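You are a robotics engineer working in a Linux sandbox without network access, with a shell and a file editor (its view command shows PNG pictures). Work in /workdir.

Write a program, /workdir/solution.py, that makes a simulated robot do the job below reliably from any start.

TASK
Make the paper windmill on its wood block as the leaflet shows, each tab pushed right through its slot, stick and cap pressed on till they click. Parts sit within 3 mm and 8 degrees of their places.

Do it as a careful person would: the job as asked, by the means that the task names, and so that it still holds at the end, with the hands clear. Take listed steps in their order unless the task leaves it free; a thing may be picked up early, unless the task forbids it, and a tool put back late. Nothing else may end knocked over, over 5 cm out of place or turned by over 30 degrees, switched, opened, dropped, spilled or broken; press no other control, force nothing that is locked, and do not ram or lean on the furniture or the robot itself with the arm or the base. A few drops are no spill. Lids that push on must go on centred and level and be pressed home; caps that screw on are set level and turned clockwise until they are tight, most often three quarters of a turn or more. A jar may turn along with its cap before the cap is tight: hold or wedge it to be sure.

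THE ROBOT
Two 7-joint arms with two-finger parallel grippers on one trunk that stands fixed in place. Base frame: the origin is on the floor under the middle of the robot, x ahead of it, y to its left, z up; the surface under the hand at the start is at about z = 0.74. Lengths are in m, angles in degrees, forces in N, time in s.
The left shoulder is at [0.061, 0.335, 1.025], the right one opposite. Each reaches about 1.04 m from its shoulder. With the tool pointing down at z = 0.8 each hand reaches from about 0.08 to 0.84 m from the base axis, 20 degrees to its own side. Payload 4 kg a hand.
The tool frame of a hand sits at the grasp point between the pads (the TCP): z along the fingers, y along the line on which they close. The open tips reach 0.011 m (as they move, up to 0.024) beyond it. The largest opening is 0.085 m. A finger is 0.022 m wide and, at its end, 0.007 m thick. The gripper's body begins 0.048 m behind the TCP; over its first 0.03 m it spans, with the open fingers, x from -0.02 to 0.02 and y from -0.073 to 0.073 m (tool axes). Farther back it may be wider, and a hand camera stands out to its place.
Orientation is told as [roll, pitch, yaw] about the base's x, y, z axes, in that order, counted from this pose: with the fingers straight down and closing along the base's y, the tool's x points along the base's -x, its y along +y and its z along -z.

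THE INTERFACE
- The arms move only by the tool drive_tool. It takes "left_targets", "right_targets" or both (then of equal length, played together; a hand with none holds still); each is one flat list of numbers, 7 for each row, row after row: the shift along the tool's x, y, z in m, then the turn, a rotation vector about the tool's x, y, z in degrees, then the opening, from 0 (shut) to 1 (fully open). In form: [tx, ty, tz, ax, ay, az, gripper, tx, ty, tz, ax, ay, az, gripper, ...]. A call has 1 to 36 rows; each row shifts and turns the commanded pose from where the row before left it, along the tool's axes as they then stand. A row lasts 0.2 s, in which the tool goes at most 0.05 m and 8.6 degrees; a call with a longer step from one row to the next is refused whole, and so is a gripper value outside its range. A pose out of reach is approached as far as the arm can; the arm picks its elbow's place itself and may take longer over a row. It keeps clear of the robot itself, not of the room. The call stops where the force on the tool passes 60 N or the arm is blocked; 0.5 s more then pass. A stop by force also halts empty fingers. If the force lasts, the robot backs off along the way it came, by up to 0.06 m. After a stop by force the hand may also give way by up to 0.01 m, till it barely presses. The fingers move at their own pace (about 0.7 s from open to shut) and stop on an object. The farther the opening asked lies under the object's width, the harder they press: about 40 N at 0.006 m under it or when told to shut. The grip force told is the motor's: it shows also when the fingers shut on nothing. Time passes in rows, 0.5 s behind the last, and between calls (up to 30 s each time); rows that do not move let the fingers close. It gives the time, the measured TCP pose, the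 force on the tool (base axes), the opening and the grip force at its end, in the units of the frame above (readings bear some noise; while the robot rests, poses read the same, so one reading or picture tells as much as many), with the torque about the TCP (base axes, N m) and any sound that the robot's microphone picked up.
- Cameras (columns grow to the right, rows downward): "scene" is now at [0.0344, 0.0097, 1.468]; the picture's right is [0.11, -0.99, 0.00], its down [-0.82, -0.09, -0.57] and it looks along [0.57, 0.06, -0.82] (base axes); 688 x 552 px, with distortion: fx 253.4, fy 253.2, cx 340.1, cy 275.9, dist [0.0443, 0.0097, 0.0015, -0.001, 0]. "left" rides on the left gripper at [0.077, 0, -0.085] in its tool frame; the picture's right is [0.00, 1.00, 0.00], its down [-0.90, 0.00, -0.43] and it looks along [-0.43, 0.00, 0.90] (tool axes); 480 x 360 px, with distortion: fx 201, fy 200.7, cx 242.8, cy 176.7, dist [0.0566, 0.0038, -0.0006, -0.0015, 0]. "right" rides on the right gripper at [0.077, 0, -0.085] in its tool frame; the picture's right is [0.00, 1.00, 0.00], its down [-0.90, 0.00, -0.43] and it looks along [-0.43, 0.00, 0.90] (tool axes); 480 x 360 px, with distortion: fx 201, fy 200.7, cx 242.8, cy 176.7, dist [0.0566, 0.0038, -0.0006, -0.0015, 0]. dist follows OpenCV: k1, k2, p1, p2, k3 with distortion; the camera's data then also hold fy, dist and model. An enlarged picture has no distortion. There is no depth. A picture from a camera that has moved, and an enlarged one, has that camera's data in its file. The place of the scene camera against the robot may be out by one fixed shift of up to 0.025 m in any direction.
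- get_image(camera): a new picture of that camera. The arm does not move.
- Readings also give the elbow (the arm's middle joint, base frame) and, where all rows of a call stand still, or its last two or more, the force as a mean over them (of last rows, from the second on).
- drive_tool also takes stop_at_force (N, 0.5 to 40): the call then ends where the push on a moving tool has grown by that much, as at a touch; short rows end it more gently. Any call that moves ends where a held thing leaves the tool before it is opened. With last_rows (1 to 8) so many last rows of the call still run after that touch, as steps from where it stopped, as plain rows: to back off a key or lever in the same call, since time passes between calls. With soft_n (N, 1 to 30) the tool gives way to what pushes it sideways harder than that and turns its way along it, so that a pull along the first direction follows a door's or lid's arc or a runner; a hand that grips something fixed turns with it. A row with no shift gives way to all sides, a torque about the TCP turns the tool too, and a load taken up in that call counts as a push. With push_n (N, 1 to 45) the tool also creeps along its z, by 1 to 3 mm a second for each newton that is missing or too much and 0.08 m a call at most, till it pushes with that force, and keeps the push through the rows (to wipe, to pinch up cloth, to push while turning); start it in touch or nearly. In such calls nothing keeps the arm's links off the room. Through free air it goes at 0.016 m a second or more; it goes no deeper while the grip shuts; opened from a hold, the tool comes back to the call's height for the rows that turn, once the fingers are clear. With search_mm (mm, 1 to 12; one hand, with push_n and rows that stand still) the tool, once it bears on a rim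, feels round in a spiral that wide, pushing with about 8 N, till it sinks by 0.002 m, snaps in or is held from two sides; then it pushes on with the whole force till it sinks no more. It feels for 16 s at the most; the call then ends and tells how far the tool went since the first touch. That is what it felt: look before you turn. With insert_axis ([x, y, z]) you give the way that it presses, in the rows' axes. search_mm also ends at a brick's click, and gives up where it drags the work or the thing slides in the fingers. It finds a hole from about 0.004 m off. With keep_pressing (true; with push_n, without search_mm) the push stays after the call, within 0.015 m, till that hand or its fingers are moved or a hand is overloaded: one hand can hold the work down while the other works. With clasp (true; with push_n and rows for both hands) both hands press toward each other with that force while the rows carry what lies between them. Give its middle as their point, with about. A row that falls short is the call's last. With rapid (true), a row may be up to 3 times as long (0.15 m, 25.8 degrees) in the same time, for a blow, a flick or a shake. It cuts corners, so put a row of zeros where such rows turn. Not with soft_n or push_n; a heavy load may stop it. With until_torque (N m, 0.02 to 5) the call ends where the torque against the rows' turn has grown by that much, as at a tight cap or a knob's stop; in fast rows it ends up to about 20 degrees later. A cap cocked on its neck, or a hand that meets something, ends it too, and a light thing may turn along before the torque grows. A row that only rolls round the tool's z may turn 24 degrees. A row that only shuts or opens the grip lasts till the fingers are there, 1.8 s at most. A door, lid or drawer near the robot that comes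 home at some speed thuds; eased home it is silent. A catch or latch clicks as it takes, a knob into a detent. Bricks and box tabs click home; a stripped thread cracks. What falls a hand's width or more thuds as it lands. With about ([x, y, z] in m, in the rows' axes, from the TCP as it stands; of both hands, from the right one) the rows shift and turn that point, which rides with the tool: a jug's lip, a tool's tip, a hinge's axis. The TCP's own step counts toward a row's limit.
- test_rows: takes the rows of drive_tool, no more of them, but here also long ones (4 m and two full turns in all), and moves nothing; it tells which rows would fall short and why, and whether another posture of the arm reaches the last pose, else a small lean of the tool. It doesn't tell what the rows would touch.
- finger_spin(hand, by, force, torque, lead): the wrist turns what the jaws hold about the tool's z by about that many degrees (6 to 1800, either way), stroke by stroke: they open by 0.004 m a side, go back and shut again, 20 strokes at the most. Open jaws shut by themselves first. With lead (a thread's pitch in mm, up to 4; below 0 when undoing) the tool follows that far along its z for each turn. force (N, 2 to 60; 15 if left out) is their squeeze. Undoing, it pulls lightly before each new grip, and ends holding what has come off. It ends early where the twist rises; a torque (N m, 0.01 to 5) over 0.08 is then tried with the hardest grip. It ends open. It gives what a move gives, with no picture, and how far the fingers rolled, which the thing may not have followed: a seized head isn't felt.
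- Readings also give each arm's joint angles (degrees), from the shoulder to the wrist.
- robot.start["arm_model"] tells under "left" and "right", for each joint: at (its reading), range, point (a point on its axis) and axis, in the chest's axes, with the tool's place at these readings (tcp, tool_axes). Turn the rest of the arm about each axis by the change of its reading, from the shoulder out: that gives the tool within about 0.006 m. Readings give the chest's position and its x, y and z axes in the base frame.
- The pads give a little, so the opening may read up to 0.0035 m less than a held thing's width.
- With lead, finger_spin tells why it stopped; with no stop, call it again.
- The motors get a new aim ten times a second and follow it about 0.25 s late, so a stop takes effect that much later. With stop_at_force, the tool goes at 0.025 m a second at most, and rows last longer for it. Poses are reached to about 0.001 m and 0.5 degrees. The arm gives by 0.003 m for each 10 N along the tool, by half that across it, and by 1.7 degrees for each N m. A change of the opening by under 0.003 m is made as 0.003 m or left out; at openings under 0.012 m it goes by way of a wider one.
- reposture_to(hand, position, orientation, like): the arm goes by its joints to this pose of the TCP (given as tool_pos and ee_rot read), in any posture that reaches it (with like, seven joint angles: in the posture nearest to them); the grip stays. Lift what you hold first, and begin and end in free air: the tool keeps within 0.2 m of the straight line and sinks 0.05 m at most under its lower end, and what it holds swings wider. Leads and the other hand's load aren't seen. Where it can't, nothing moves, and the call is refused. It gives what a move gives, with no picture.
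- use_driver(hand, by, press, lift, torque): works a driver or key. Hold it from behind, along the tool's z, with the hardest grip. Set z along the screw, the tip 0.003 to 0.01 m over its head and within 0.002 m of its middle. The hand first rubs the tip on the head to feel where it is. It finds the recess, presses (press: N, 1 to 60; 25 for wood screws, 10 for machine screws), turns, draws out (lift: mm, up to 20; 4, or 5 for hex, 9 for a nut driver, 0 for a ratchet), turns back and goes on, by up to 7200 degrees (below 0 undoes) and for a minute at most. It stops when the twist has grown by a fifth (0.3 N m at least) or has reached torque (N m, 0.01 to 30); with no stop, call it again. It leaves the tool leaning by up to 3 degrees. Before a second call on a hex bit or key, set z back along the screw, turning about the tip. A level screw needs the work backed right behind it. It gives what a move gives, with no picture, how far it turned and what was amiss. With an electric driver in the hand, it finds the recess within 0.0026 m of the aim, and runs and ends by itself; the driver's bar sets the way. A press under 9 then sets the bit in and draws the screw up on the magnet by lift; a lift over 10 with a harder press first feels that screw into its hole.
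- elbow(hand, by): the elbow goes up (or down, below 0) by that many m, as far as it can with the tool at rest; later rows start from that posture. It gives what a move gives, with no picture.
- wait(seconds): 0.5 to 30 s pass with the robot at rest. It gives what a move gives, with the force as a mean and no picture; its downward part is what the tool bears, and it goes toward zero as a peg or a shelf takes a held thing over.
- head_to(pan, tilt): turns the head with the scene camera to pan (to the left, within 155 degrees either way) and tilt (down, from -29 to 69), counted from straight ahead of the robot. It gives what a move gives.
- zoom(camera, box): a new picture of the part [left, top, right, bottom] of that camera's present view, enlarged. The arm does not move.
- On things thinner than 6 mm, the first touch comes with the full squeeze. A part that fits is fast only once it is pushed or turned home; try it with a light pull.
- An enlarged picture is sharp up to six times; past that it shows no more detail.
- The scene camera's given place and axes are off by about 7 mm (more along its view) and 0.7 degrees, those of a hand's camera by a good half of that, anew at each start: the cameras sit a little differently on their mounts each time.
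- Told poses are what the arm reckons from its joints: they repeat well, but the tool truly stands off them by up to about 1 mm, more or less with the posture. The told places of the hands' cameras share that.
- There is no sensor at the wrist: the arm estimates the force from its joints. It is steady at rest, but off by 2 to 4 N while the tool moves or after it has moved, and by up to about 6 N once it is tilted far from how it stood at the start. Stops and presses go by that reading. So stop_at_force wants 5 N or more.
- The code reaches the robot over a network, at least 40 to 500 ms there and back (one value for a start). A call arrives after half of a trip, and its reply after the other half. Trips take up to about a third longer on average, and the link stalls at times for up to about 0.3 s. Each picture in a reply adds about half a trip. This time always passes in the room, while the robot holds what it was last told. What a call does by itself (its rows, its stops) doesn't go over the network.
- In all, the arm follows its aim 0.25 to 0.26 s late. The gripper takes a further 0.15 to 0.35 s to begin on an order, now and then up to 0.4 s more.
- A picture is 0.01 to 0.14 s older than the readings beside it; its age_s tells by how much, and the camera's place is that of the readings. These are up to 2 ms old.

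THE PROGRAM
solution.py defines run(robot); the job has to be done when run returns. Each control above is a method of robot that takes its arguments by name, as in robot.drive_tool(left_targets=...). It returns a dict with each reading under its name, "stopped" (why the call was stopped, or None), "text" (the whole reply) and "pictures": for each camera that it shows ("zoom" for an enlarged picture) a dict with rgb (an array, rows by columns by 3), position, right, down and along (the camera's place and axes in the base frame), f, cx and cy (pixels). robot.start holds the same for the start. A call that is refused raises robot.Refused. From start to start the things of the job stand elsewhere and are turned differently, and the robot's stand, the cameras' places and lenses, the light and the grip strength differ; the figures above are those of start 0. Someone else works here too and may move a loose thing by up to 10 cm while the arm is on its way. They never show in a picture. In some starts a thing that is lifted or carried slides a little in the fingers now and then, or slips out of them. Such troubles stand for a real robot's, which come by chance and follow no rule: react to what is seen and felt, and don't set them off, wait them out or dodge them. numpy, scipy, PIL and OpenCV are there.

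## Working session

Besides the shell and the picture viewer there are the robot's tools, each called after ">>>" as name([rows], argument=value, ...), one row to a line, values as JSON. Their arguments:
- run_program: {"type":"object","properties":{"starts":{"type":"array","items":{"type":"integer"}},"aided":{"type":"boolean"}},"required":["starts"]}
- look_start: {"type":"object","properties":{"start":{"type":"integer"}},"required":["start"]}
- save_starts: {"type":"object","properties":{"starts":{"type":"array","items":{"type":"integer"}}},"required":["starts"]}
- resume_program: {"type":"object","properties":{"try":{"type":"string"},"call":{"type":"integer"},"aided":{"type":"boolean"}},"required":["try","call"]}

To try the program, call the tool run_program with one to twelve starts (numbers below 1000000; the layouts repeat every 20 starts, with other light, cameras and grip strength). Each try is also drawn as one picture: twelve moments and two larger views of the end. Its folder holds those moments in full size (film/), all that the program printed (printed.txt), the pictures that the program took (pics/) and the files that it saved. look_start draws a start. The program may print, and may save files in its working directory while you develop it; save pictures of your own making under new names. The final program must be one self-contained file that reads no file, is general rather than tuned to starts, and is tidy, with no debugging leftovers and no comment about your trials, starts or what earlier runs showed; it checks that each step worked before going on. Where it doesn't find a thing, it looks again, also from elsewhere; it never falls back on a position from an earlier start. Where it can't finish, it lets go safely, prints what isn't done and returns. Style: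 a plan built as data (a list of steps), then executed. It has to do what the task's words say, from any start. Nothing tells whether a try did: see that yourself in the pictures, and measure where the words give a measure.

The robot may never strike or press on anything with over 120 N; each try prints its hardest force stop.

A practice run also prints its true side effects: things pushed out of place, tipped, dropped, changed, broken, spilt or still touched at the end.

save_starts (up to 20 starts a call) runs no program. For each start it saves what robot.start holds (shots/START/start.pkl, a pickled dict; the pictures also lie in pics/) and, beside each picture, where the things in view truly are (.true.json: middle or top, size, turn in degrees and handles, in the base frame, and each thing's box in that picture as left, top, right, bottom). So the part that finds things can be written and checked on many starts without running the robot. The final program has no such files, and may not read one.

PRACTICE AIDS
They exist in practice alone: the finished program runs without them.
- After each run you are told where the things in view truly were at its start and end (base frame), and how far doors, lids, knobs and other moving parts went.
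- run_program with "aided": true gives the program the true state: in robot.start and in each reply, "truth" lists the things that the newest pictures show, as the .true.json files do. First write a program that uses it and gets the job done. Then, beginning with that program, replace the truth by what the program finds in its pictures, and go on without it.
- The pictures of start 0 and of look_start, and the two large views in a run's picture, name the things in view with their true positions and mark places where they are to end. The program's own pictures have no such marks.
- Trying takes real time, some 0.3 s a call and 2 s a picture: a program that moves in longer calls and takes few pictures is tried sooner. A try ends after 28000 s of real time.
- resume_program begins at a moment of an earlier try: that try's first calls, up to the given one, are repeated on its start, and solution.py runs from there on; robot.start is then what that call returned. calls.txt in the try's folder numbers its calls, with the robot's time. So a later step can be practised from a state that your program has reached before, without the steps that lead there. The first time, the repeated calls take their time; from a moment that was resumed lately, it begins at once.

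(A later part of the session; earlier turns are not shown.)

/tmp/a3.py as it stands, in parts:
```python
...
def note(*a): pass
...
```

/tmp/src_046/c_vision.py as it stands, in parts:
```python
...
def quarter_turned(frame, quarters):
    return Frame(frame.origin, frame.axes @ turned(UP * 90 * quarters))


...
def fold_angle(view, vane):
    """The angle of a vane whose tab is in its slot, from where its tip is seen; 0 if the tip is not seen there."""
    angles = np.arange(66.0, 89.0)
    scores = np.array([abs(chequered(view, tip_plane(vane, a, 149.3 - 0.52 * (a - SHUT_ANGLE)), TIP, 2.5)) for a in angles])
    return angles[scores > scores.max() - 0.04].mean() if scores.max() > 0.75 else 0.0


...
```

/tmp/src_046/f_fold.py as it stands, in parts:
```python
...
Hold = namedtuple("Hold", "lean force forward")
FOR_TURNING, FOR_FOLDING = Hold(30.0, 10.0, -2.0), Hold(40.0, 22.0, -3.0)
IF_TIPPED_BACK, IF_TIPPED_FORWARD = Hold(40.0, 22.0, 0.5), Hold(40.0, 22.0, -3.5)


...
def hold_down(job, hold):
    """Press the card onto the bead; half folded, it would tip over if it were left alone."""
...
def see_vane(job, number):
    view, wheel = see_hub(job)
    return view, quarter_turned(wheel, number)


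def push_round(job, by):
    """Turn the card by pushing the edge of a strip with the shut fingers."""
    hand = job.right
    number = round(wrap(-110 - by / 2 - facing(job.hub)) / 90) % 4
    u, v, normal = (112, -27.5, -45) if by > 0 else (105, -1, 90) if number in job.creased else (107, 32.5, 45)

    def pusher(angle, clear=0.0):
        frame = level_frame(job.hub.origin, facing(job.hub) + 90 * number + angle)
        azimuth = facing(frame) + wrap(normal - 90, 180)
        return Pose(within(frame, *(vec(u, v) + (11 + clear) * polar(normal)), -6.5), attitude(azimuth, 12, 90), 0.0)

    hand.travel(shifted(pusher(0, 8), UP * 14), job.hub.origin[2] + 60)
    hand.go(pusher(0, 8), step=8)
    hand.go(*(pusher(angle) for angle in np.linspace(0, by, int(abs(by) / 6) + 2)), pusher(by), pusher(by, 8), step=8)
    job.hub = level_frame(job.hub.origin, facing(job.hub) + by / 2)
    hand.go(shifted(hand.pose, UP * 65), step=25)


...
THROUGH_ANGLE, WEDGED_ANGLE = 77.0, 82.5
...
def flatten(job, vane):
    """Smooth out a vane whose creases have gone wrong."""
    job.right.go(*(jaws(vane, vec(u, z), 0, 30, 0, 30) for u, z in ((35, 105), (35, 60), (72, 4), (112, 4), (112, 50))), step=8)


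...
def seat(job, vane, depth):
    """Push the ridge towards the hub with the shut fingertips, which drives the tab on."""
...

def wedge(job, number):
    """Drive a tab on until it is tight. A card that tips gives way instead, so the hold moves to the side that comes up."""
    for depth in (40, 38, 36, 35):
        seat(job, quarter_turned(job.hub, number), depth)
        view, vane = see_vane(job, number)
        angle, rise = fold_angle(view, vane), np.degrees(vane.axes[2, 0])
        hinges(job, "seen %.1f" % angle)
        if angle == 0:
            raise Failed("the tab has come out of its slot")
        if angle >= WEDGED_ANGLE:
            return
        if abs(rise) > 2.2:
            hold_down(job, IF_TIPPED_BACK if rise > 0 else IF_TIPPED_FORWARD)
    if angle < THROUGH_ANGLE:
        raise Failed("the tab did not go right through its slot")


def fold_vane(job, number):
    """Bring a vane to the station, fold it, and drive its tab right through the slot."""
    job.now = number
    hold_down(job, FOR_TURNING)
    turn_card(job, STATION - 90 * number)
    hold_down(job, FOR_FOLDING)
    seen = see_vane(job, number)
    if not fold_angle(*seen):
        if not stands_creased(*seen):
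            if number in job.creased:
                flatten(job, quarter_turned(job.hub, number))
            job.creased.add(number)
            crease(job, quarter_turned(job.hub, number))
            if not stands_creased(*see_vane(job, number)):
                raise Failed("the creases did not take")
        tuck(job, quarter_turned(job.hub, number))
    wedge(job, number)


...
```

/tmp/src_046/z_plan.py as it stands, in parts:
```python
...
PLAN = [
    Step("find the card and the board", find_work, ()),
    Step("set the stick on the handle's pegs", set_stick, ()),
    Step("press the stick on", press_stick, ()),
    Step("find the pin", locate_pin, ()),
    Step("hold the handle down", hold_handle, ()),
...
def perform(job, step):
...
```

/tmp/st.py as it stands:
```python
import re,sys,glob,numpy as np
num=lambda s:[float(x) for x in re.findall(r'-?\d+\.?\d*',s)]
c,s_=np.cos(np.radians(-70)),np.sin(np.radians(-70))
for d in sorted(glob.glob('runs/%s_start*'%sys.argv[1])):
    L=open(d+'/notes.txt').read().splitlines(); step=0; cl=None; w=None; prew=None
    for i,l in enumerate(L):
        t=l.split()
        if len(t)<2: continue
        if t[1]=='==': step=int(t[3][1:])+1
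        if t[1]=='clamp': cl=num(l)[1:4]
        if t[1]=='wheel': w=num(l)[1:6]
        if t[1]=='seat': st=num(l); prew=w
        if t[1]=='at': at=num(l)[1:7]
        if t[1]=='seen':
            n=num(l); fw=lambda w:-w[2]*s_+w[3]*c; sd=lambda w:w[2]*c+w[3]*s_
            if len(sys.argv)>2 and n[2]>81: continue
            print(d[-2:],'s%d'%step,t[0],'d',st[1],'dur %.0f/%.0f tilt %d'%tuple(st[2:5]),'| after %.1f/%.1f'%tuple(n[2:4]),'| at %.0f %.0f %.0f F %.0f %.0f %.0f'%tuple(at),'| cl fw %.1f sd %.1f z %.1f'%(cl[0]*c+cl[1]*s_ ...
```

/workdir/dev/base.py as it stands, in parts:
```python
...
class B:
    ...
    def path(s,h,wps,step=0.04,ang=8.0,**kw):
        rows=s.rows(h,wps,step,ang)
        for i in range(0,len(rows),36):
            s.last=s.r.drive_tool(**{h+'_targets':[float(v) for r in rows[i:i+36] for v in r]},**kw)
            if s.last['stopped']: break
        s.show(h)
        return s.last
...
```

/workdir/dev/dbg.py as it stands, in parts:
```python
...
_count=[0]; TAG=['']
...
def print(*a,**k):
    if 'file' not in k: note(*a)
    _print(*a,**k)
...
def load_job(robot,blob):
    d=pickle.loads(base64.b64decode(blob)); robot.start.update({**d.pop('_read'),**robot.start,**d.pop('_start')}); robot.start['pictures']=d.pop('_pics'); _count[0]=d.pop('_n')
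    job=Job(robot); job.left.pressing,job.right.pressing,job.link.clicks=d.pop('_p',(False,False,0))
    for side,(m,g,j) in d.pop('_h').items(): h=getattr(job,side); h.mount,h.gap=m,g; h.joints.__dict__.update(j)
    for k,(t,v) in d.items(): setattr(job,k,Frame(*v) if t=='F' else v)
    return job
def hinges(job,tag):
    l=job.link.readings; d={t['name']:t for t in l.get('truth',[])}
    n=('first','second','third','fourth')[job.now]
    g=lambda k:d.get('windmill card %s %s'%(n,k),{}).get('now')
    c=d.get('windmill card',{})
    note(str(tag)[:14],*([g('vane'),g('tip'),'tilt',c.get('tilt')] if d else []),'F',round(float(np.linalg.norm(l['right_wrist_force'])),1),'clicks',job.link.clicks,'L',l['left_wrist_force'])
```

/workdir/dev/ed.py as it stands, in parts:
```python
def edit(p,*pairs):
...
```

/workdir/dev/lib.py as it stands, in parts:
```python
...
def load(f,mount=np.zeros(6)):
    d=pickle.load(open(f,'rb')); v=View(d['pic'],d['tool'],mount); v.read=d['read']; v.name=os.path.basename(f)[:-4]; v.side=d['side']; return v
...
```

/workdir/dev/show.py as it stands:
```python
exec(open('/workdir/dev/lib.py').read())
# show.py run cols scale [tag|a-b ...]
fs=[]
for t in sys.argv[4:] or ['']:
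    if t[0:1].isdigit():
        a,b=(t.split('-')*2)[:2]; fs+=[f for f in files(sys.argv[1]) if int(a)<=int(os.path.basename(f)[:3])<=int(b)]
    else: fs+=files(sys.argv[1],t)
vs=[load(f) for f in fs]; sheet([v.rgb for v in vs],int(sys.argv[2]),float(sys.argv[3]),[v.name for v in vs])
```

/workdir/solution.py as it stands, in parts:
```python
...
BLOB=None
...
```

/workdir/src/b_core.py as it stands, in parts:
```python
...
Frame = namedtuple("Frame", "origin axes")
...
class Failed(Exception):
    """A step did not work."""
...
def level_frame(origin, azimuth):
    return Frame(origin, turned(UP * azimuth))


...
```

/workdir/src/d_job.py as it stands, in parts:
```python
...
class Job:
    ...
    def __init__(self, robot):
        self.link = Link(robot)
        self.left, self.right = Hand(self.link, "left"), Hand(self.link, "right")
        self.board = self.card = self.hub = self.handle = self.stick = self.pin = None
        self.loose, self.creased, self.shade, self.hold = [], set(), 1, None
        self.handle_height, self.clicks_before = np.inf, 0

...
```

```bash
cd /workdir; sed -n '/saved s8/,$p' runs/046_start93/notes.txt | cut -c1-200 | head -70; python3 /tmp/st.py 046 | tail -70
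```

```text
#87 == saved s8 t 164.6
#89 handle [ 0.01  0.88 -1.12] 0.11 [-1.1  0.5  9. ]
#89 == saved s9 t 171.3
#90 card left [-0.   -0.4  -0.47] [ 0.2  -0.03 -0.11]
#90 == saved s10 t 171.3
#102 hub [ 0.41 -1.83  0.12] 0.3 [ 4.73  0.16  3.58  0.37 -0.52 -0.21] 1.0
#102 == saved s11 t 195.6
#102 brace [  0.7  34.5 -28.9 104.6 -39.9  20.9 -96.6] 0.09 [ 26.6   30.91   9.05 105.73 -69.95  36.87 -73.76] 0.16
#106 clamp [ 0.86  0.62 -2.4 ] [-1.3 -0.4 10. ] 8.0 [  42.   48.   15.   84.  -56.   35. -101.] 0.25
#108 wheel [ 0.52  0.4  -3.81 -1.39  0.12] 0.68
#108 to turn -18.39
#114 wheel [  0.36  -0.32  -3.09  -0.94 -11.85] 0.69
#114 to turn 2.65
#117 clamp [ 1.71 -0.82 -2.54] [-5.3  6.9 22.1] 8.0 [ 27.  48.  -4.  93. -76.  24. -71.] 0.15
#118 wheel [ 1.04 -1.14 -3.76 -1.29 -0.54] 0.72
#118 creased 0.71 (60, 73)
#120 A 37.9 7.1 tilt 16 F 3.2 clicks 1 L [-4.9, 7.3, 22.6]
#122 B 38.1 6.9 tilt 24 F 2.9 clicks 1 L [-5.9, 5.6, 23.0]
#123 C- 18.6 4.8 tilt 4 F 1.4 clicks 1 L [-4.5, 4.8, 21.7]
#125 wheel [ 0.66 -0.1  -4.04 -1.51  0.08] 0.73
#125 creased 0.73 (60, 82)
#125 Trying to fold vane 1 and push its tab through its slot: the creases did not take.
#128 clamp [-0.13 -0.12 -2.03] [-2.9  2.3  9.7] 8.0 [  42.   48.   15.   83.  -54.   36. -102.] 0.26
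#129 wheel [-1.38  0.16 -2.74 -1.18  0.67] 0.68
#129 to turn 2.46
#132 clamp [ 1.41 -0.18 -2.71] [-5.1  5.5 22.6] 8.0 [ 27.  48.  -4.  93. -74.  23. -72.] 0.15
#134 wheel [ 1.15  0.1  -3.99 -1.69  0.51] 0.72
#134 creased 0.7 (60, 79)
#137 A 56.8 5.9 tilt 7 F 2.6 clicks 1 L [-5.0, 5.1, 21.9]
#139 B 93.1 5.6 tilt 9 F 2.3 clicks 1 L [-5.0, 5.2, 22.1]
#140 C- 44.6 5.7 tilt 6 F 2.4 clicks 1 L [-4.6, 4.7, 22.0]
#142 wheel [-0.21 -0.29 -5.11 -1.93 -0.09] 0.68
#142 creased 0.83 (58, 82)
#142 Trying to fold vane 1 and push its tab through its slot: the creases did not take.
#145 clamp [ 1.21 -0.2  -2.12] [-3.2  2.6 10.9] 8.0 [  41.   48.   14.   83.  -54.   35. -102.] 0.25
#146 wheel [-0.05  0.24 -2.6  -0.45  0.62] 0.66
#146 to turn 1.43
#149 clamp [ 1.78 -1.06 -2.72] [-3.6  5.5 22.4] 8.0 [ 26.  48.  -5.  93. -75.  22. -72.] 0.15
#150 wheel [ 0.29 -0.12 -3.35 -1.52 -0.4 ] 0.71
#150 creased 0.76 (58, 73)
#153 A 61.2 6.2 tilt 5 F 2.0 clicks 1 L [-3.7, 5.3, 22.3]
#155 B 96.4 5.7 tilt 6 F 2.8 clicks 1 L [-3.6, 5.2, 22.0]
#156 C- 46.7 5.7 tilt 4 F 2.9 clicks 1 L [-3.3, 4.9, 22.0]
#158 wheel [ 0.19  0.06 -3.78 -1.59 -0.62] 0.68
#158 creased 0.81 (60, 79)
#158 Trying to fold vane 1 and push its tab through its slot: the creases did not take.
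#161 clamp [ 1.04 -0.73 -2.18] [-3.9  1.9 10.5] 8.0 [  41.   48.   14.   84.  -54.   34. -101.] 0.25
#162 wheel [-0.55  0.58 -2.62 -1.05 -0.03] 0.65
#162 to turn 2.51
#165 clamp [ 1.37 -0.26 -2.75] [-4.9  4.9 22.1] 8.0 [ 26.  48.  -5.  93. -73.  22. -73.] 0.15
#166 wheel [ 0.53 -0.61 -4.27 -1.7  -0.89] 0.67
#166 creased 0.78 (60, 85)
#169 A 59.6 9.6 tilt 6 F 2.4 clicks 1 L [-4.8, 4.6, 22.3]
#171 B 95.6 9.2 tilt 8 F 2.6 clicks 1 L [-4.7, 4.4, 21.7]
#172 C- 46.2 9.2 tilt 7 F 1.1 clicks 1 L [-4.6, 4.4, 21.9]
#174 wheel [-0.28  0.05 -6.11 -2.18 -0.24] 0.68
#174 creased 0.78 (56, 88)
#174 Trying to fold vane 1 and push its tab through its slot: the creases did not take.
#174 NOT DONE fold vane 1 and push its tab through its slot
84 s12 #140 d 40.0 dur 85/146 tilt 3 | after 84.6/146.2 | at 46 24 33 F 9 2 8 | cl fw 0.9 sd 1.6 z -1.6 | tilt fw -3.5->-3.6 sd -0.6
84 s13 #175 d 40.0 dur 84/147 tilt 2 | after 84.1/146.5 | at 45 24 33 F 7 2 10 | cl fw 1.8 sd 0.6 z -1.6 | tilt fw -2.2->-1.9 sd -0.3
84 s14 #210 d 40.0 dur 85/146 tilt 1 | after 84.6/146.2 | at 45 24 33 F 8 3 12 | cl fw 1.8 sd 1.4 z -1.5 | tilt fw -2.7->-2.4 sd -0.3
84 s15 #244 d 40.0 dur 85/146 tilt 1 | after 84.6/146.2 | at 45 24 33 F 8 1 10 | cl fw 2.8 sd 1.1 z -1.7 | tilt fw -1.8->-1.9 sd 0.0
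85 s12 #138 d 40.0 dur 78/151 tilt 1 | after 78.9/150.8 | at 48 23 33 F 9 0 6 | cl fw 2.0 sd 1.1 z -1.6 | tilt fw -0.8->-0.7 sd 0.1
85 s12 #144 d 38.0 dur 79/150 tilt 3 | after 79.5/150.3 | at 47 24 33 F 10 0 5 | cl fw 2.0 sd 1.1 z -1.6 | tilt fw -0.7->-0.8 sd -0.3
85 s12 #150 d 36.0 dur 85/146 tilt 2 | after 84.6/146.2 | at 44 24 31 F 11 0 7 | cl fw 2.0 sd 1.1 z -1.6 | tilt fw -0.8->-0.2 sd 0.1
85 s13 #183 d 40.0 dur 78/151 tilt 2 | after 78.2/151.3 | at 47 24 33 F 9 -0 6 | cl fw 2.5 sd 1.6 z -1.6 | tilt fw 0.1->0.2 sd -0.1
85 s13 #189 d 38.0 dur 85/146 tilt 1 | after 84.6/146.2 | at 43 24 33 F 9 -1 7 | cl fw 2.5 sd 1.6 z -1.6 | tilt fw 0.2->0.0 sd 0.1
85 s14 #223 d 40.0 dur 78/151 tilt 2 | after 78.2/151.3 | at 47 24 33 F 8 0 6 | cl fw 3.0 sd 2.0 z -1.6 | tilt fw -0.1->-0.1 sd 0.2
85 s14 #229 d 38.0 dur 85/146 tilt 2 | after 84.6/146.2 | at 45 23 31 F 9 -0 7 | cl fw 3.0 sd 2.0 z -1.6 | tilt fw -0.1->0.0 sd -0.0
85 s15 #261 d 40.0 dur 78/151 tilt 1 | after 78.2/151.3 | at 47 22 33 F 9 -1 7 | cl fw 2.6 sd 1.7 z -1.6 | tilt fw -0.1->0.0 sd -0.2
85 s15 #267 d 38.0 dur 85/146 tilt 2 | after 84.6/146.2 | at 44 23 32 F 10 0 6 | cl fw 2.6 sd 1.7 z -1.6 | tilt fw 0.0->0.5 sd 0.0
86 s12 #141 d 40.0 dur 84/147 tilt 1 | after 83.9/146.7 | at 47 23 32 F 7 2 11 | cl fw 0.7 sd 1.7 z -1.9 | tilt fw -3.0->-1.5 sd 0.6
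86 s13 #176 d 40.0 dur 83/147 tilt 3 | after 83.4/147.2 | at 45 23 33 F 8 4 11 | cl fw 3.3 sd 1.6 z -1.6 | tilt fw -1.4->-1.1 sd 0.0
86 s14 #210 d 40.0 dur 84/146 tilt 2 | after 84.3/146.4 | at 45 23 33 F 6 1 11 | cl fw 2.9 sd 1.7 z -1.8 | tilt fw -1.3->-0.8 sd -0.2
86 s15 #245 d 40.0 dur 85/146 tilt 1 | after 84.6/146.2 | at 45 23 33 F 8 2 11 | cl fw 2.9 sd 1.5 z -2.0 | tilt fw -1.1->-1.0 sd 0.5
87 s12 #135 d 40.0 dur 85/146 tilt 2 | after 84.6/146.2 | at 47 25 33 F 11 1 10 | cl fw 0.6 sd 1.2 z -2.0 | tilt fw -2.9->-2.2 sd 0.0
87 s13 #169 d 40.0 dur 85/146 tilt 2 | after 84.6/146.2 | at 46 23 33 F 8 2 11 | cl fw 1.6 sd 1.2 z -1.7 | tilt fw -2.2->-1.6 sd -0.4
87 s14 #201 d 40.0 dur 85/146 tilt 3 | after 84.6/146.2 | at 46 25 33 F 10 3 10 | cl fw 1.6 sd 1.2 z -1.6 | tilt fw -1.9->-1.6 sd -0.3
87 s15 #234 d 40.0 dur 85/146 tilt 1 | after 84.6/146.2 | at 46 24 33 F 9 4 10 | cl fw 2.0 sd 0.8 z -1.4 | tilt fw -1.9->-1.5 sd -0.1
88 s12 #141 d 40.0 dur 78/151 tilt 4 | after 78.4/151.2 | at 48 24 33 F 13 -0 8 | cl fw 0.4 sd 0.7 z -2.1 | tilt fw -3.6->-3.5 sd -0.1
88 s12 #150 d 38.0 dur 85/146 tilt 3 | after 84.6/146.2 | at 45 24 32 F 12 2 7 | cl fw -0.8 sd 1.5 z -1.9 | tilt fw -3.5->-1.4 sd -0.2
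88 s13 #187 d 40.0 dur 78/151 tilt 1 | after 78.4/151.2 | at 47 23 33 F 10 1 8 | cl fw 1.5 sd 0.7 z -1.6 | tilt fw -2.3->-2.5 sd -0.1
88 s13 #196 d 38.0 dur 85/146 tilt 2 | after 84.6/146.2 | at 45 23 32 F 11 1 10 | cl fw 0.4 sd 1.6 z -1.7 | tilt fw -2.5->-0.9 sd -0.3
88 s14 #232 d 40.0 dur 82/149 tilt 1 | after 81.8/148.5 | at 45 23 33 F 9 1 8 | cl fw 2.3 sd 2.9 z -1.6 | tilt fw -1.5->-1.2 sd -0.6
88 s14 #238 d 38.0 dur 85/146 tilt 2 | after 84.6/146.2 | at 44 23 33 F 10 1 9 | cl fw 2.3 sd 2.9 z -1.6 | tilt fw -1.2->-1.0 sd -0.2
88 s15 #274 d 40.0 dur 79/151 tilt 2 | after 78.8/150.9 | at 47 24 33 F 10 -0 9 | cl fw 2.2 sd 1.5 z -1.9 | tilt fw -2.4->-2.1 sd 0.3
88 s15 #280 d 38.0 dur 80/150 tilt 5 | after 80.5/149.5 | at 45 24 33 F 13 1 8 | cl fw 2.2 sd 1.5 z -1.9 | tilt fw -2.1->-2.1 sd 0.2
88 s15 #286 d 36.0 dur 85/146 tilt 4 | after 84.6/146.2 | at 43 24 33 F 13 1 10 | cl fw 2.2 sd 1.5 z -1.9 | tilt fw -2.1->-2.2 sd 0.0
91 s12 #146 d 40.0 dur 79/151 tilt 4 | after 78.7/150.9 | at 49 23 33 F 10 1 9 | cl fw 1.4 sd 1.1 z -1.8 | tilt fw -3.1->-3.0 sd 0.3
91 s12 #155 d 38.0 dur 85/146 tilt 3 | after 84.6/146.2 | at 46 24 32 F 8 3 7 | cl fw 0.6 sd 1.6 z -1.3 | tilt fw -3.0->-1.1 sd 0.0
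91 s13 #190 d 40.0 dur 79/150 tilt 1 | after 79.3/150.5 | at 48 24 34 F 8 1 8 | cl fw 2.3 sd 1.2 z -1.4 | tilt fw -2.8->-2.5 sd -0.3
91 s13 #199 d 38.0 dur 85/146 tilt 1 | after 84.6/146.2 | at 46 24 34 F 9 2 8 | cl fw 0.5 sd 2.6 z -1.2 | tilt fw -2.5->-0.2 sd 0.1
91 s14 #234 d 40.0 dur 83/147 tilt 1 | after 83.3/147.3 | at 45 23 34 F 7 1 9 | cl fw 1.4 sd 0.6 z -1.6 | tilt fw -3.4->-2.9 sd 0.1
91 s15 #270 d 40.0 dur 85/146 tilt 1 | after 84.6/146.2 | at 45 23 33 F 8 0 9 | cl fw 1.6 sd 1.1 z -1.5 | tilt fw -2.8->-3.0 sd -0.2
92 s12 #150 d 40.0 dur 85/146 tilt 2 | after 84.6/146.2 | at 46 24 32 F 12 0 10 | cl fw 0.3 sd 0.4 z -1.4 | tilt fw -2.6->-2.3 sd -0.0
92 s13 #184 d 40.0 dur 82/148 tilt 2 | after 82.4/148.0 | at 46 24 33 F 12 1 10 | cl fw 0.7 sd 0.2 z -1.3 | tilt fw -2.2->-1.6 sd -0.5
92 s13 #190 d 38.0 dur 85/146 tilt 1 | after 84.6/146.2 | at 45 24 32 F 13 2 12 | cl fw 0.7 sd 0.2 z -1.3 | tilt fw -1.6->-1.6 sd -0.3
92 s14 #223 d 40.0 dur 85/146 tilt 2 | after 84.6/146.2 | at 45 24 33 F 11 2 10 | cl fw 2.1 sd 0.6 z -1.2 | tilt fw -1.2->-0.7 sd 0.4
92 s15 #257 d 40.0 dur 85/146 tilt 1 | after 84.6/146.2 | at 45 23 32 F 9 3 9 | cl fw 2.3 sd 0.4 z -1.4 | tilt fw -0.8->-1.2 sd -0.2
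94 s12 #142 d 40.0 dur 85/146 tilt 1 | after 84.6/146.2 | at 47 24 33 F 10 2 6 | cl fw 1.0 sd 0.7 z -1.6 | tilt fw -2.5->-2.2 sd 0.4
94 s13 #176 d 40.0 dur 84/147 tilt 3 | after 84.1/146.6 | at 46 24 32 F 11 -0 8 | cl fw 2.2 sd 0.6 z -1.6 | tilt fw -1.5->-1.4 sd 0.1
94 s14 #210 d 40.0 dur 85/146 tilt 3 | after 84.6/146.2 | at 46 24 32 F 11 2 9 | cl fw 1.2 sd 1.1 z -1.6 | tilt fw -1.2->-1.4 sd -0.1
94 s15 #244 d 40.0 dur 85/146 tilt 2 | after 84.6/146.2 | at 46 24 32 F 9 -0 7 | cl fw 2.4 sd 0.7 z -1.6 | tilt fw -1.4->-1.1 sd 0.8
95 s12 #140 d 40.0 dur 85/146 tilt 4 | after 84.6/146.2 | at 45 23 32 F 8 -0 10 | cl fw 2.3 sd 1.1 z -2.1 | tilt fw -0.2->0.3 sd -1.2
95 s13 #173 d 40.0 dur 83/147 tilt 4 | after 83.5/147.1 | at 45 24 32 F 11 2 12 | cl fw 2.8 sd 1.9 z -2.0 | tilt fw -0.4->0.2 sd 0.5
95 s14 #205 d 40.0 dur 81/149 tilt 3 | after 81.4/148.9 | at 46 24 32 F 8 2 9 | cl fw 3.2 sd 1.2 z -2.0 | tilt fw 0.4->0.1 sd -0.0
95 s14 #211 d 38.0 dur 85/146 tilt 2 | after 84.6/146.2 | at 44 24 32 F 9 1 10 | cl fw 3.2 sd 1.2 z -2.0 | tilt fw 0.1->0.6 sd 0.3
95 s15 #246 d 40.0 dur 85/146 tilt 1 | after 84.6/146.2 | at 46 23 32 F 8 -0 10 | cl fw 1.7 sd 1.0 z -2.0 | tilt fw -0.2->-0.7 sd 0.0
96 s12 #142 d 40.0 dur 85/146 tilt 1 | after 84.6/146.2 | at 46 23 33 F 8 3 6 | cl fw 2.1 sd 1.2 z -2.3 | tilt fw -1.0->-0.9 sd 0.4
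96 s13 #174 d 40.0 dur 84/147 tilt 3 | after 84.1/146.6 | at 46 23 32 F 8 3 7 | cl fw 3.2 sd 1.5 z -2.4 | tilt fw -0.8->-0.7 sd 0.1
96 s14 #208 d 40.0 dur 85/146 tilt 2 | after 84.6/146.2 | at 45 23 33 F 8 2 8 | cl fw 3.1 sd 2.1 z -2.4 | tilt fw -0.5->-0.6 sd -0.2
96 s15 #242 d 40.0 dur 85/146 tilt 1 | after 84.6/146.2 | at 45 23 33 F 8 4 7 | cl fw 3.1 sd 1.5 z -2.3 | tilt fw -1.3->-1.5 sd 0.4
97 s12 #141 d 40.0 dur 85/146 tilt 1 | after 84.6/146.2 | at 47 23 32 F 10 0 8 | cl fw 1.7 sd 2.2 z -1.3 | tilt fw -1.8->-1.6 sd 0.0
97 s13 #174 d 40.0 dur 79/151 tilt 2 | after 78.7/150.9 | at 47 24 34 F 11 -0 9 | cl fw 2.5 sd 2.2 z -1.5 | tilt fw -0.6->-0.4 sd -0.6
97 s13 #180 d 38.0 dur 85/146 tilt 1 | after 84.6/146.2 | at 46 24 32 F 14 -1 9 | cl fw 2.5 sd 2.2 z -1.5 | tilt fw -0.4->0.2 sd -0.6
97 s14 #212 d 40.0 dur 85/146 tilt 2 | after 84.6/146.2 | at 45 23 33 F 9 -1 9 | cl fw 2.4 sd 1.6 z -1.4 | tilt fw -0.7->-0.6 sd -0.2
97 s15 #245 d 40.0 dur 85/146 tilt 2 | after 84.6/146.2 | at 46 23 33 F 9 -0 8 | cl fw 3.1 sd 2.0 z -1.2 | tilt fw -0.9->-0.6 sd 0.4
```

View /workdir/runs/046_start93/film.png

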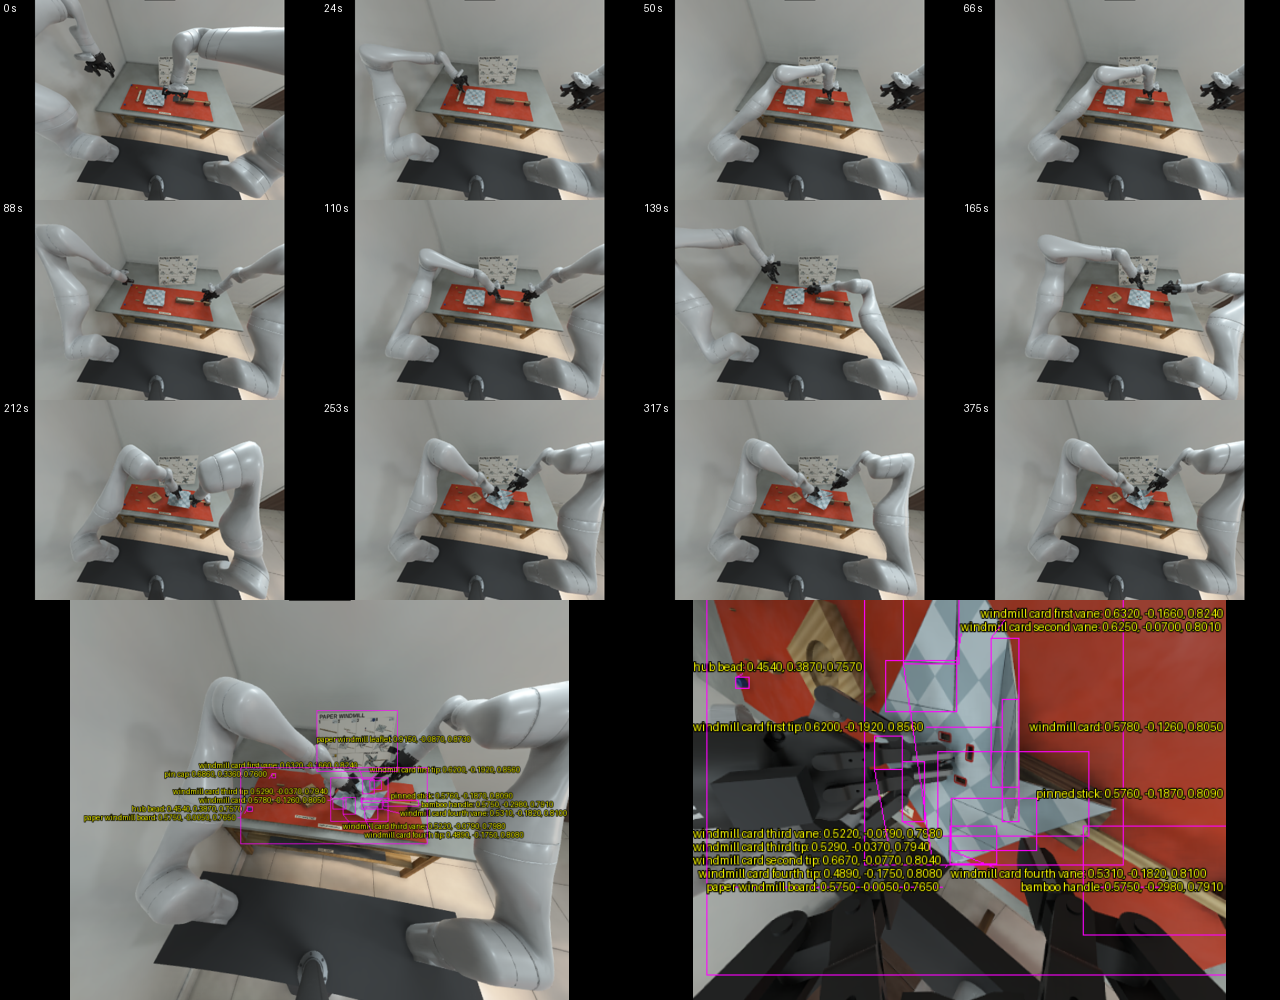

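```bash
cd /workdir; cat > /tmp/cr.py <<'E'
import glob,re,sys,numpy as np
h=np.array([np.cos(np.radians(-70)),np.sin(np.radians(-70))]); s=np.array([-h[1],h[0]])
rows=[]
for run in sys.argv[1:]:
  for d in sorted(glob.glob(f'/workdir/runs/{run}_start*')):
    hub=cl=wh=None; k=0
    for l in open(d+'/notes.txt'):
        w=l.split()
        arr=lambda i=0:np.array(re.findall(r'\[([^\]]*)\]',l)[i].replace(',',' ').split(),float)
        if w[1]=='hub': hub=arr()
        if w[1]=='clamp': cl=arr()
        if w[1]=='wheel': wh=arr()
        if w[1]=='A' and 'tilt' in l:
            k+=1; t=wh[2:4]; rise=-(t@s)   # rotation about s tips the station side down
            cur=[run+d[-2:],k,hub[:2]@h,cl[:2]@h,rise,t@h,float(w[2]),float(w[3]),float(w[5])]
        if w[1]=='B' and 'tilt' in l: cur+=[float(w[2]),float(w[3]),float(w[5])]
        if w[1]=='C-' and 'tilt' in l: cur+=[float(w[2]),float(w[3])]; rows.append(cur)
rows.sort(key=lambda r:-r[4])
print('start k hubfw clampfw rise side | A vane tip tilt | B vane tip tilt | C vane tip')
for r in rows[:26]+rows[26::9]: print(r[0],r[1],*['%5.1f'%x for x in r[2:6]],'|',*['%5.0f'%x for x in r[6:9]],'|',*['%5.0f'%x for x in r[9:12]],'|',*['%5.0f'%x for x in r[12:]])
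E
python3 /tmp/cr.py 046 043 040
```

```text
start k hubfw clampfw rise side | A vane tip tilt | B vane tip tilt | C vane tip
04693 4   1.9   0.7   4.6   0.1 |    60    10     6 |    96     9     8 |    46     9
04047 4   1.3  -0.8   4.6   0.5 |    11   116     6 |    90    57     8 |    43    57
04693 2   1.9   0.7   4.3   0.2 |    57     6     7 |    93     6     9 |    45     6
04045 1   1.3  -0.7   4.1  -0.4 |     7   117     5 |    90    60     7 |    44    60
04693 1   1.9   1.4   4.0  -0.1 |    38     7    16 |    38     7    24 |    19     5
04684 1   1.0   0.9   3.8  -0.8 |     8   117     4 |    91    58     5 |    44    58
04693 3   1.9   1.6   3.7   0.3 |    61     6     5 |    96     6     6 |    47     6
04053 1   0.3  -0.2   3.6   0.5 |     8   117     4 |    95    60     6 |    46    60
04061 1   0.7  -0.1   3.5  -0.4 |     5   116     4 |    93    60     5 |    45    60
04047 1   1.3   0.1   3.5   0.2 |    10   117     4 |    91    57     7 |    43    57
04045 3   1.3  -0.5   3.5  -1.1 |     9   114     4 |    93    56     7 |    45    56
04047 3   1.3   0.1   3.3  -0.2 |     9   117     4 |    93    58     6 |    45    58
04691 3   0.9   1.4   3.2  -0.2 |     8   117     4 |    94    60     6 |    46    60
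04688 1   1.6   0.4   3.2  -0.2 |     7   116     4 |    92    59     5 |    44    59
04053 3   0.3   0.2   3.2  -1.0 |     8   117     4 |    93    58     6 |    45    58
04684 3   1.0   1.8   3.1  -0.7 |     7   118     3 |    94    58     5 |    45    58
04046 1   1.6   0.4   3.0  -0.5 |     9   117     4 |    96    58     5 |    47    58
04691 4   0.9   1.6   2.9   0.1 |    10   115     4 |    89    57     7 |    43    57
04688 2   1.6   1.5   2.9  -0.3 |     8   115     3 |    87    57     6 |    42    57
04051 3   0.3  -0.7   2.9  -0.5 |    12   115     4 |    95    58     6 |    47    58
04051 1   0.3  -0.4   2.9  -0.2 |    16   116     4 |    98    58     5 |    48    58
04691 2   0.9   2.3   2.9  -0.3 |    11   114     4 |    92    56     7 |    44    56
04691 1   0.9   1.4   2.9   0.0 |     9   116     3 |    94    58     5 |    45    58
04061 3   0.7   0.2   2.8  -0.1 |     8   119     3 |    94    58     5 |    45    58
04046 4   1.6  -0.3   2.8  -0.5 |     9   118     3 |    94    58     7 |    46    58
04061 4   0.7   0.3   2.8  -0.2 |    10   116     4 |    91    57     7 |    43    57
04686 1   0.4   0.7   2.7  -0.1 |    11   116     3 |    94    57     5 |    46    57
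04061 2   0.7   1.2   2.4  -0.5 |     9   115     3 |    94    57     6 |    45    57
04687 2   0.2   1.6   2.0  -0.3 |     9   117     3 |    93    59     6 |    45    59
04376 1   0.4   0.7   1.7  -0.6 |     6   116     2 |    92    59     3 |    44    59
04354 1   2.3   1.7   1.5  -0.2 |     7   115     2 |    92    57     3 |    44    57
04050 3  -0.2  -0.9   1.2  -0.4 |     7   112     2 |    89    56     3 |    43    56
04697 2  -0.6   2.5   0.9  -0.3 |    10   114     2 |    91    57     3 |    45    57
04376 2   0.4   1.3   0.7  -0.2 |    11   112     1 |    91    55     2 |    44    55
04357 3   0.2   1.6   0.4  -0.3 |     9   113     1 |    92    56     2 |    45    56
04356 3   0.7   2.3   0.2  -0.5 |     7   114     1 |    93    56     1 |    44    56
04685 2   0.3   2.5  -0.0  -0.2 |     8   114     1 |    93    56     2 |    44    56
04359 2  -0.8   2.6  -0.1   0.5 |     8   116     1 |    95    58     2 |    46    58
04389 2   1.1   2.9  -0.5  -0.0 |     7   114     0 |    94    56     1 |    45    56
04377 2  -1.1   2.4  -0.9   0.4 |     8   115     0 |    95    57     1 |    46    57
```

```bash
cd /workdir; cat > /tmp/h2.py <<'E'
import sys; sys.path.insert(0,'/workdir/dev')
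from lib import *
import re
for d in sorted(glob.glob('/workdir/runs/046_start*')):
    j=pickle.load(open(d+'/job_s11.pkl','rb'))
    hub=Frame(*j['hub'][1]); card=Frame(*j['card'][1])
    T={t['name']:t for t in j['_read']['truth']}
    c=T['windmill card']; m=1000*np.array(c.get('centre',c.get('middle')))
    print(d[-2:],'hub-true',(hub.origin-m).round(1),'card-true',(card.origin-m).round(1),'mount',j['_h']['right'][0].round(1))
print(c)
E
python3 /tmp/h2.py; grep -n -E '^(11[5-9]|12[0-4]) ' runs/046_start93/log.txt | cut -c1-200; grep -E ' s12 ' runs/046_start84/log.txt | sed -n 10,20p | cut -c1-200
```

```text
84 hub-true [0.7 0.8 0.4] card-true [0.1 1.7 0.3] mount [-5.4  1.1  4.7 -0.5 -0.1  0.5]
85 hub-true [-0.6 -1.3  1. ] card-true [ 0.4 -0.6  0.7] mount [ 7.2  0.9 -3.7  0.1  0.2  0.2]
86 hub-true [-0.2  0.4  0.8] card-true [-0.6  0.6  0.9] mount [-1.3  1.4 -7.5  0.  -0.  -0.1]
87 hub-true [-0.6  1.3  0.1] card-true [0.3 1.8 0.7] mount [-1.  -0.   7.2 -0.  -0.2 -0.5]
88 hub-true [1.3 0.9 1.5] card-true [1.6 2.7 1.1] mount [-1.9  1.9  0.5  0.3 -0.2 -0.3]
91 hub-true [0.7 1.9 1.8] card-true [-0.1  2.6  0.5] mount [3.5 0.  0.7 0.3 0.  0.4]
92 hub-true [-0.2  0.8  1.3] card-true [0.  0.6 0.6] mount [ 0.5 -2.2  1.1  0.4  0.4  0.3]
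93 hub-true [-0.2  1.7  1.3] card-true [-0.6  3.6  1.2] mount [ 4.7  0.2  3.6  0.4 -0.5 -0.2]
94 hub-true [-0.6 -0.4  0.6] card-true [-0.7  0.   0.8] mount [  8.7   4.5 -10.9  -0.2  -0.2  -0.1]
95 hub-true [-1.1 -0.6  0.6] card-true [-1.1 -0.4  1.2] mount [ 1.3 -0.4 -1.1 -0.1  0.   0. ]
96 hub-true [-0.2 -0.9  0.6] card-true [-0.4  0.4  0.5] mount [ 1.6 -0.7 -3.6  0.3 -0.5 -0.3]
97 hub-true [-0.1  0.9  1.3] card-true [-1.1 -0.1  0.5] mount [-2.4 -0.2 -4.6  0.2 -0.3  0.2]
{'name': 'windmill card', 'centre': [0.526, -0.125, 0.806], 'size': [0.279, 0.279, 0.001], 'yaw': -55.0, 'tilt': 0, 'foot_top_z': [0.805, 0.807]}
86:115 s12 226.8 l 8 [ 573.7 -116.2  832.6] [0.1, -30.1, -69.8] w 0.008 F [-0.4, -0.1, 0.9] J [  42   48   16   84  -55   36 -102] E [ 299  123 1303] 
87:116 s12 228.6 l 5 [ 571.3 -111.2  832.8] [-0.1, -40.1, -70.2] w 0.008 F [-0.5, 1.1, -0.9] J [ 29  47  -2  93 -73  25 -75] E [ 334  187 1310] 
88:117 s12 230.9 l 8 [ 573.4 -112.2  830.2] [0.4, -41.1, -70.6] w 0.008 F [-5.3, 6.9, 22.1] J [ 27  48  -4  93 -76  24 -71] E [ 341  193 1306] 
89:119 s12 234.2 r 6 [ 628.  -237.4  826.2] [-35.0, -0.2, -162.8] w 0.06 F [1.4, 1.7, 2.3] J [  0  59  17  64 -45  82  44] E [ 422 -333 1239] 
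90:120 s12 238.8 r 19 [ 605.4 -164.5  874.1] [-34.9, -0.1, -163.3] w 0.0604 F [2.8, -0.7, 1.4] J [  8  52  17  70 -46  80  38] E [ 389 -290 1285] 
91:121 s12 241.8 r 11 [ 631.9 -179.3  833.1] [-34.9, 0.2, -163.2] w 0.06 F [0.7, 0.4, 3.0] J [  6  58  17  64 -47  80  40] E [ 417 -300 1246] 
92:122 s12 245.1 r 13 [ 621.  -141.2  862.2] [-34.9, -0.1, -163.2] w 0.0609 F [1.5, -1.1, 2.2] J [  9  54  16  66 -47  79  36] E [ 400 -280 1268] 
93:123 s12 247.5 r 8 [ 634.8 -191.2  903.3] [-35.2, 0.0, -163.2] w 0.06 F [0.6, 0.9, 0.9] J [  5  54  18  60 -46  88  35] E [ 400 -309 1272] 
94:124 s12 249.9 r 4 [ 588.3 -204.2  918.7] [-30.1, 0.3, -160.3] w 0.06 F [1.1, 1.3, 1.3] J [  8  46  19  71 -40  83  39] E [ 360 -296 1318] 
115 s12 227.3 r 21 [ 447.8 -202.9  919.2] [-30.1, 0.1, -160.5] w 0.0604 F [0.1, 1.4, 1.3] J [ 15  30  25 103 -41  72  50] E [ 267 -281 1388] 
117 s12 230.8 l 8 [ 422.7 -117.5  833.4] [0.1, -30.0, -69.9] w 0.0084 F [0.0, 0.1, 1.0] J [ 65  40  31 109 -82  31 -83] E [ 181   87 1346] 
118 s12 232.6 l 5 [ 422.1 -113.3  832.2] [0.0, -40.0, -70.3] w 0.0084 F [0.6, 0.7, 1.2] J [  60   40   28  118 -112   37  -49] E [ 201   93 1343] 
119 s12 234.9 l 8 [ 423.4 -113.5  830.3] [0.0, -40.9, -70.3] w 0.0084 F [-3.5, 6.6, 21.5] J [  60   41   28  118 -115   39  -47] E [ 204   90 1339] 
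121 s12 238.3 r 6 [ 482.1 -237.1  824.5] [-35.1, -0.2, -161.2] w 0.0604 F [-0.8, 1.4, 0.8] J [  5  46  22  99 -48  70  63] E [ 362 -309 1317] 
122 s12 242.9 r 19 [ 455.7 -163.3  874.1] [-35.0, -0.1, -161.1] w 0.0604 F [0.1, 0.3, 2.8] J [ 14  37  22 104 -49  69  54] E [ 309 -273 1359] 
123 s12 245.8 r 11 [ 485.  -179.6  832.1] [-35.0, -0.1, -161.1] w 0.0604 F [-1.0, 1.0, 2.7] J [ 11  44  21  99 -50  68  57] E [ 351 -278 1324] 
124 s12 249.2 r 13 [ 471. -140.  860.] [-34.8, 0.1, -161.5] w 0.0604 F [0.3, -0.7, 1.9] J [ 17  40  22 101 -51  67  53] E [ 322 -258 1346] 
125 s12 251.5 r 8 [ 487.6 -191.6  903.5] [-34.8, 0.2, -161.5] w 0.0604 F [0.1, 2.5, 0.5] J [ 11  37  23  96 -46  75  51] E [ 313 -286 1358] 
126 s12 252.9 r 3 [ 448.8 -202.2  919.8] [-30.5, -0.2, -159.7] w 0.0604 F [-1.0, 0.5, 1.5] J [ 15  31  26 102 -41  73  50] E [ 272 -279 1385] 
128 s12 256.3 r 7 [ 479.8 -229.6  859.8] [-34.8, 0.1, -161.3] w 0.0604 F [-1.6, 0.5, 2.5] J [  7  41  23  99 -46  73  59] E [ 338 -304 1339] 
```

```bash
cd /workdir; python3 dev/show.py 046_start93 2 1.3 118-142; ls runs/046_start93/v | tail -14
```

```text
102_s11.pkl
108_s12.pkl
114_s12.pkl
118_s12.pkl
125_s12.pkl
129_s12.pkl
134_s12.pkl
142_s12.pkl
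146_s12.pkl
150_s12.pkl
158_s12.pkl
162_s12.pkl
166_s12.pkl
174_s12.pkl
```

```bash
cd /workdir; python3 - <<'E'
import sys; sys.path.insert(0,'dev')
from ed import edit
edit('src/e_card.py',
("""IF_TIPPED_BACK, IF_TIPPED_FORWARD = Hold(40.0, 22.0, 0.5), Hold(40.0, 22.0, -3.5)
""",""),
("""def push_round(job, by):""",
'''def hold_level(job, number, seen=None):
    """Hold the card for folding, and see a vane. A hold off the bead's middle tips it, so it moves to the side that is up."""
    for _ in range(3):
        if seen is not None:
            rise = np.degrees(seen[1].axes[2, 0])
            if -0.8 < rise < 2.4:
                break
            job.forward = np.clip(job.forward + np.clip(1.4 * (rise - 1.2), -2, 3), -1.5, 4.5)
            note("level", rise, job.forward)
        hold_down(job, FOR_FOLDING._replace(forward=FOR_FOLDING.forward + job.forward))
        seen = see_vane(job, number)
    return seen


def push_round(job, by):'''))
edit('src/d_job.py',("self.loose, self.creased, self.shade, self.hold = [], set(), 1, None","self.loose, self.creased, self.shade, self.hold, self.forward = [], set(), 1, None, 0.0"))
edit('src/f_fold.py',
(("def wedge(job, number):","def fold_vane"),'''def wedge(job, number):
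    """Drive a tab on until it is tight."""
    for depth in (40, 38, 36, 35):
        seat(job, quarter_turned(job.hub, number), depth)
        seen = see_vane(job, number)
        angle = fold_angle(*seen)
        hinges(job, "seen %.1f" % angle)
        if angle == 0:
            raise Failed("the tab has come out of its slot")
        if angle >= WEDGED_ANGLE:
            return
        hold_level(job, number, seen)
    if angle < THROUGH_ANGLE:
        raise Failed("the tab did not go right through its slot")


'''),
("""    hold_down(job, FOR_FOLDING)
    seen = see_vane(job, number)
""","""    seen = hold_level(job, number)
"""),
("""                flatten(job, quarter_turned(job.hub, number))
""","""                flatten(job, quarter_turned(job.hub, number))
                hinges(job, "flat")
"""))
E
cat > dev/x9.py <<'E'
import traceback
def run(robot):
    job=load_job(robot,BLOB); job.forward=0.0; _count[0]=125
    job.creased={0}; job.left.pressing=True; job.hold=FOR_FOLDING; job.left.gap=9.0; job.right.gap=60.0
    job.hub=level_frame(job.hub.origin,-72)
    TAG[0]='s12'
    try: print(perform(job,PLAN[12]))
    except Exception: print(traceback.format_exc()[-700:]); return
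E
dev/mk.sh dev/x9.py runs/046_start93/job_s11.pkl
```

```text
Traceback (most recent call last):
  File "<stdin>", line 3, in <module>
  File "/workdir/dev/ed.py", line 7, in edit
    assert s.count(a)==1,(p,a,s.count(a)); s=s.replace(a,b)
           ^^^^^^^^^^^^^
AssertionError: ('src/e_card.py', 'IF_TIPPED_BACK, IF_TIPPED_FORWARD = Hold(40.0, 22.0, 0.5), Hold(40.0, 22.0, -3.5)\n', 0)
```

>>> resume_program(try="046_start93", call=125, aided=true)

```text
start 93: the program ran to its end; ended at 342 s after 39 calls; force stops 0; side effects: pw wheel is still touched; picture: runs/047_start93/film.png
truly, at the start (base frame, m): hub bead middle [0.454, 0.387, 0.757], turned 140.0 degrees; hub bead middle [0.719, 0.405, 0.757], turned -89.0 degrees; windmill card middle [0.575, 0.115, 0.776], turned -45.0 degrees; pinned stick middle [0.577, 0.28, 0.781], turned 0.0 degrees; pin cap middle [0.686, 0.336, 0.76], turned -21.0 degrees; windmill card fourth tip middle [0.521, 0.029, 0.776], turned to -0.0 degrees (shut 149.0, open 0.0); windmill card fourth vane middle [0.561, 0.043, 0.776], turned to -0.0 degrees (shut 80.0, open 0.0); windmill card third vane middle [0.503, 0.129, 0.776], turned to -0.0 degrees (shut 80.0, open 0.0); paper windmill board middle [0.575, -0.005, 0.765], turned -90.0 degrees; windmill card third tip middle [0.489, 0.169, 0.776], turned to -0.0 degrees (shut 149.0, open 0.0); windmill card first tip middle [0.661, 0.061, 0.776], turned to -0.0 degrees (shut 149.0, open 0.0); windmill card first vane middle [0.647, 0.101, 0.776], turned to -0.0 degrees (shut 80.0, open 0.0); windmill card second vane middle [0.589, 0.187, 0.776], turned to -0.0 degrees (shut 80.0, open 0.0); bamboo handle middle [0.575, -0.298, 0.791], turned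 -90.0 degrees; windmill card second tip middle [0.629, 0.202, 0.776], turned to -0.0 degrees (shut 149.0, open 0.0)
truly, at the end (base frame, m): hub bead middle [0.455, 0.385, 0.757], turned 140.0 degrees; hub bead middle [0.579, -0.129, 0.799], turned 175.0 degrees; windmill card middle [0.58, -0.128, 0.808], turned -73.0 degrees; pinned stick middle [0.578, -0.19, 0.809], turned -91.0 degrees; pin cap middle [0.687, 0.334, 0.76], turned -21.0 degrees; windmill card first tip middle [0.626, -0.202, 0.859], turned to 4.9 degrees (shut 149.0, open 0.0); windmill card third vane middle [0.524, -0.087, 0.783], turned to -0.3 degrees (shut 80.0, open 0.0); windmill card fourth vane middle [0.533, -0.182, 0.824], turned to 0.9 degrees (shut 80.0, open 0.0); windmill card first vane middle [0.634, -0.167, 0.836], turned to 10.1 degrees (shut 80.0, open 0.0); windmill card second vane middle [0.626, -0.074, 0.793], turned to -0.1 degrees (shut 80.0, open 0.0); windmill card fourth tip middle [0.491, -0.177, 0.816], turned to -0.4 degrees (shut 149.0, open 0.0); windmill card third tip middle [0.531, -0.048, 0.767], turned to -0.0 degrees (shut 149.0, open 0.0); windmill card second tip middle [0.668, -0.078, 0.801], turned to -0.0 degrees (shut 149.0, open 0.0); paper windmill board middle [0.576, -0.008, 0.765], turned -90.0 degrees; bamboo handle middle [0.577, -0.301, 0.791], turned -90.0 degrees; paper windmill leaflet middle [0.915, -0.087, 0.873], turned -77.0 degrees
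truly, parts that move: windmill card fourth tip turns from 149 (shut) to 0 (open) degrees: -0 at the start, -0.4 to -0 on the way, -0.4 at the end; windmill card fourth vane turns from 80 (shut) to 0 (open) degrees: -0 at the start, -0 to 1.3 on the way, 0.9 at the end; windmill card third vane turns from 80 (shut) to 0 (open) degrees: -0 at the start, -0.3 to -0 on the way, -0.3 at the end; windmill card third tip turns from 149 (shut) to 0 (open) degrees: -0 at the start, -0 to -0 on the way, -0 at the end; windmill card first tip turns from 149 (shut) to 0 (open) degrees: -0 at the start, -0 to 13.6 on the way, 4.9 at the end; windmill card first vane turns from 80 (shut) to 0 (open) degrees: -0 at the start, -0.1 to 40.1 on the way, 10.1 at the end; windmill card second vane turns from 80 (shut) to 0 (open) degrees: -0 at the start, -0.1 to -0 on the way, -0.1 at the end; windmill card second tip turns from 149 (shut) to 0 (open) degrees: -0 at the start, -0 to -0 on the way, -0 at the end
Trying to fold vane 1 and push its tab through its slot: the creases did not take.
Trying to fold vane 1 and push its tab through its slot: the card on the pin was not found.
Trying to fold vane 1 and push its tab through its slot: the card on the pin was not found.
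Trying to fold vane 1 and push its tab through its slot: the card on the pin was not found.
False
```

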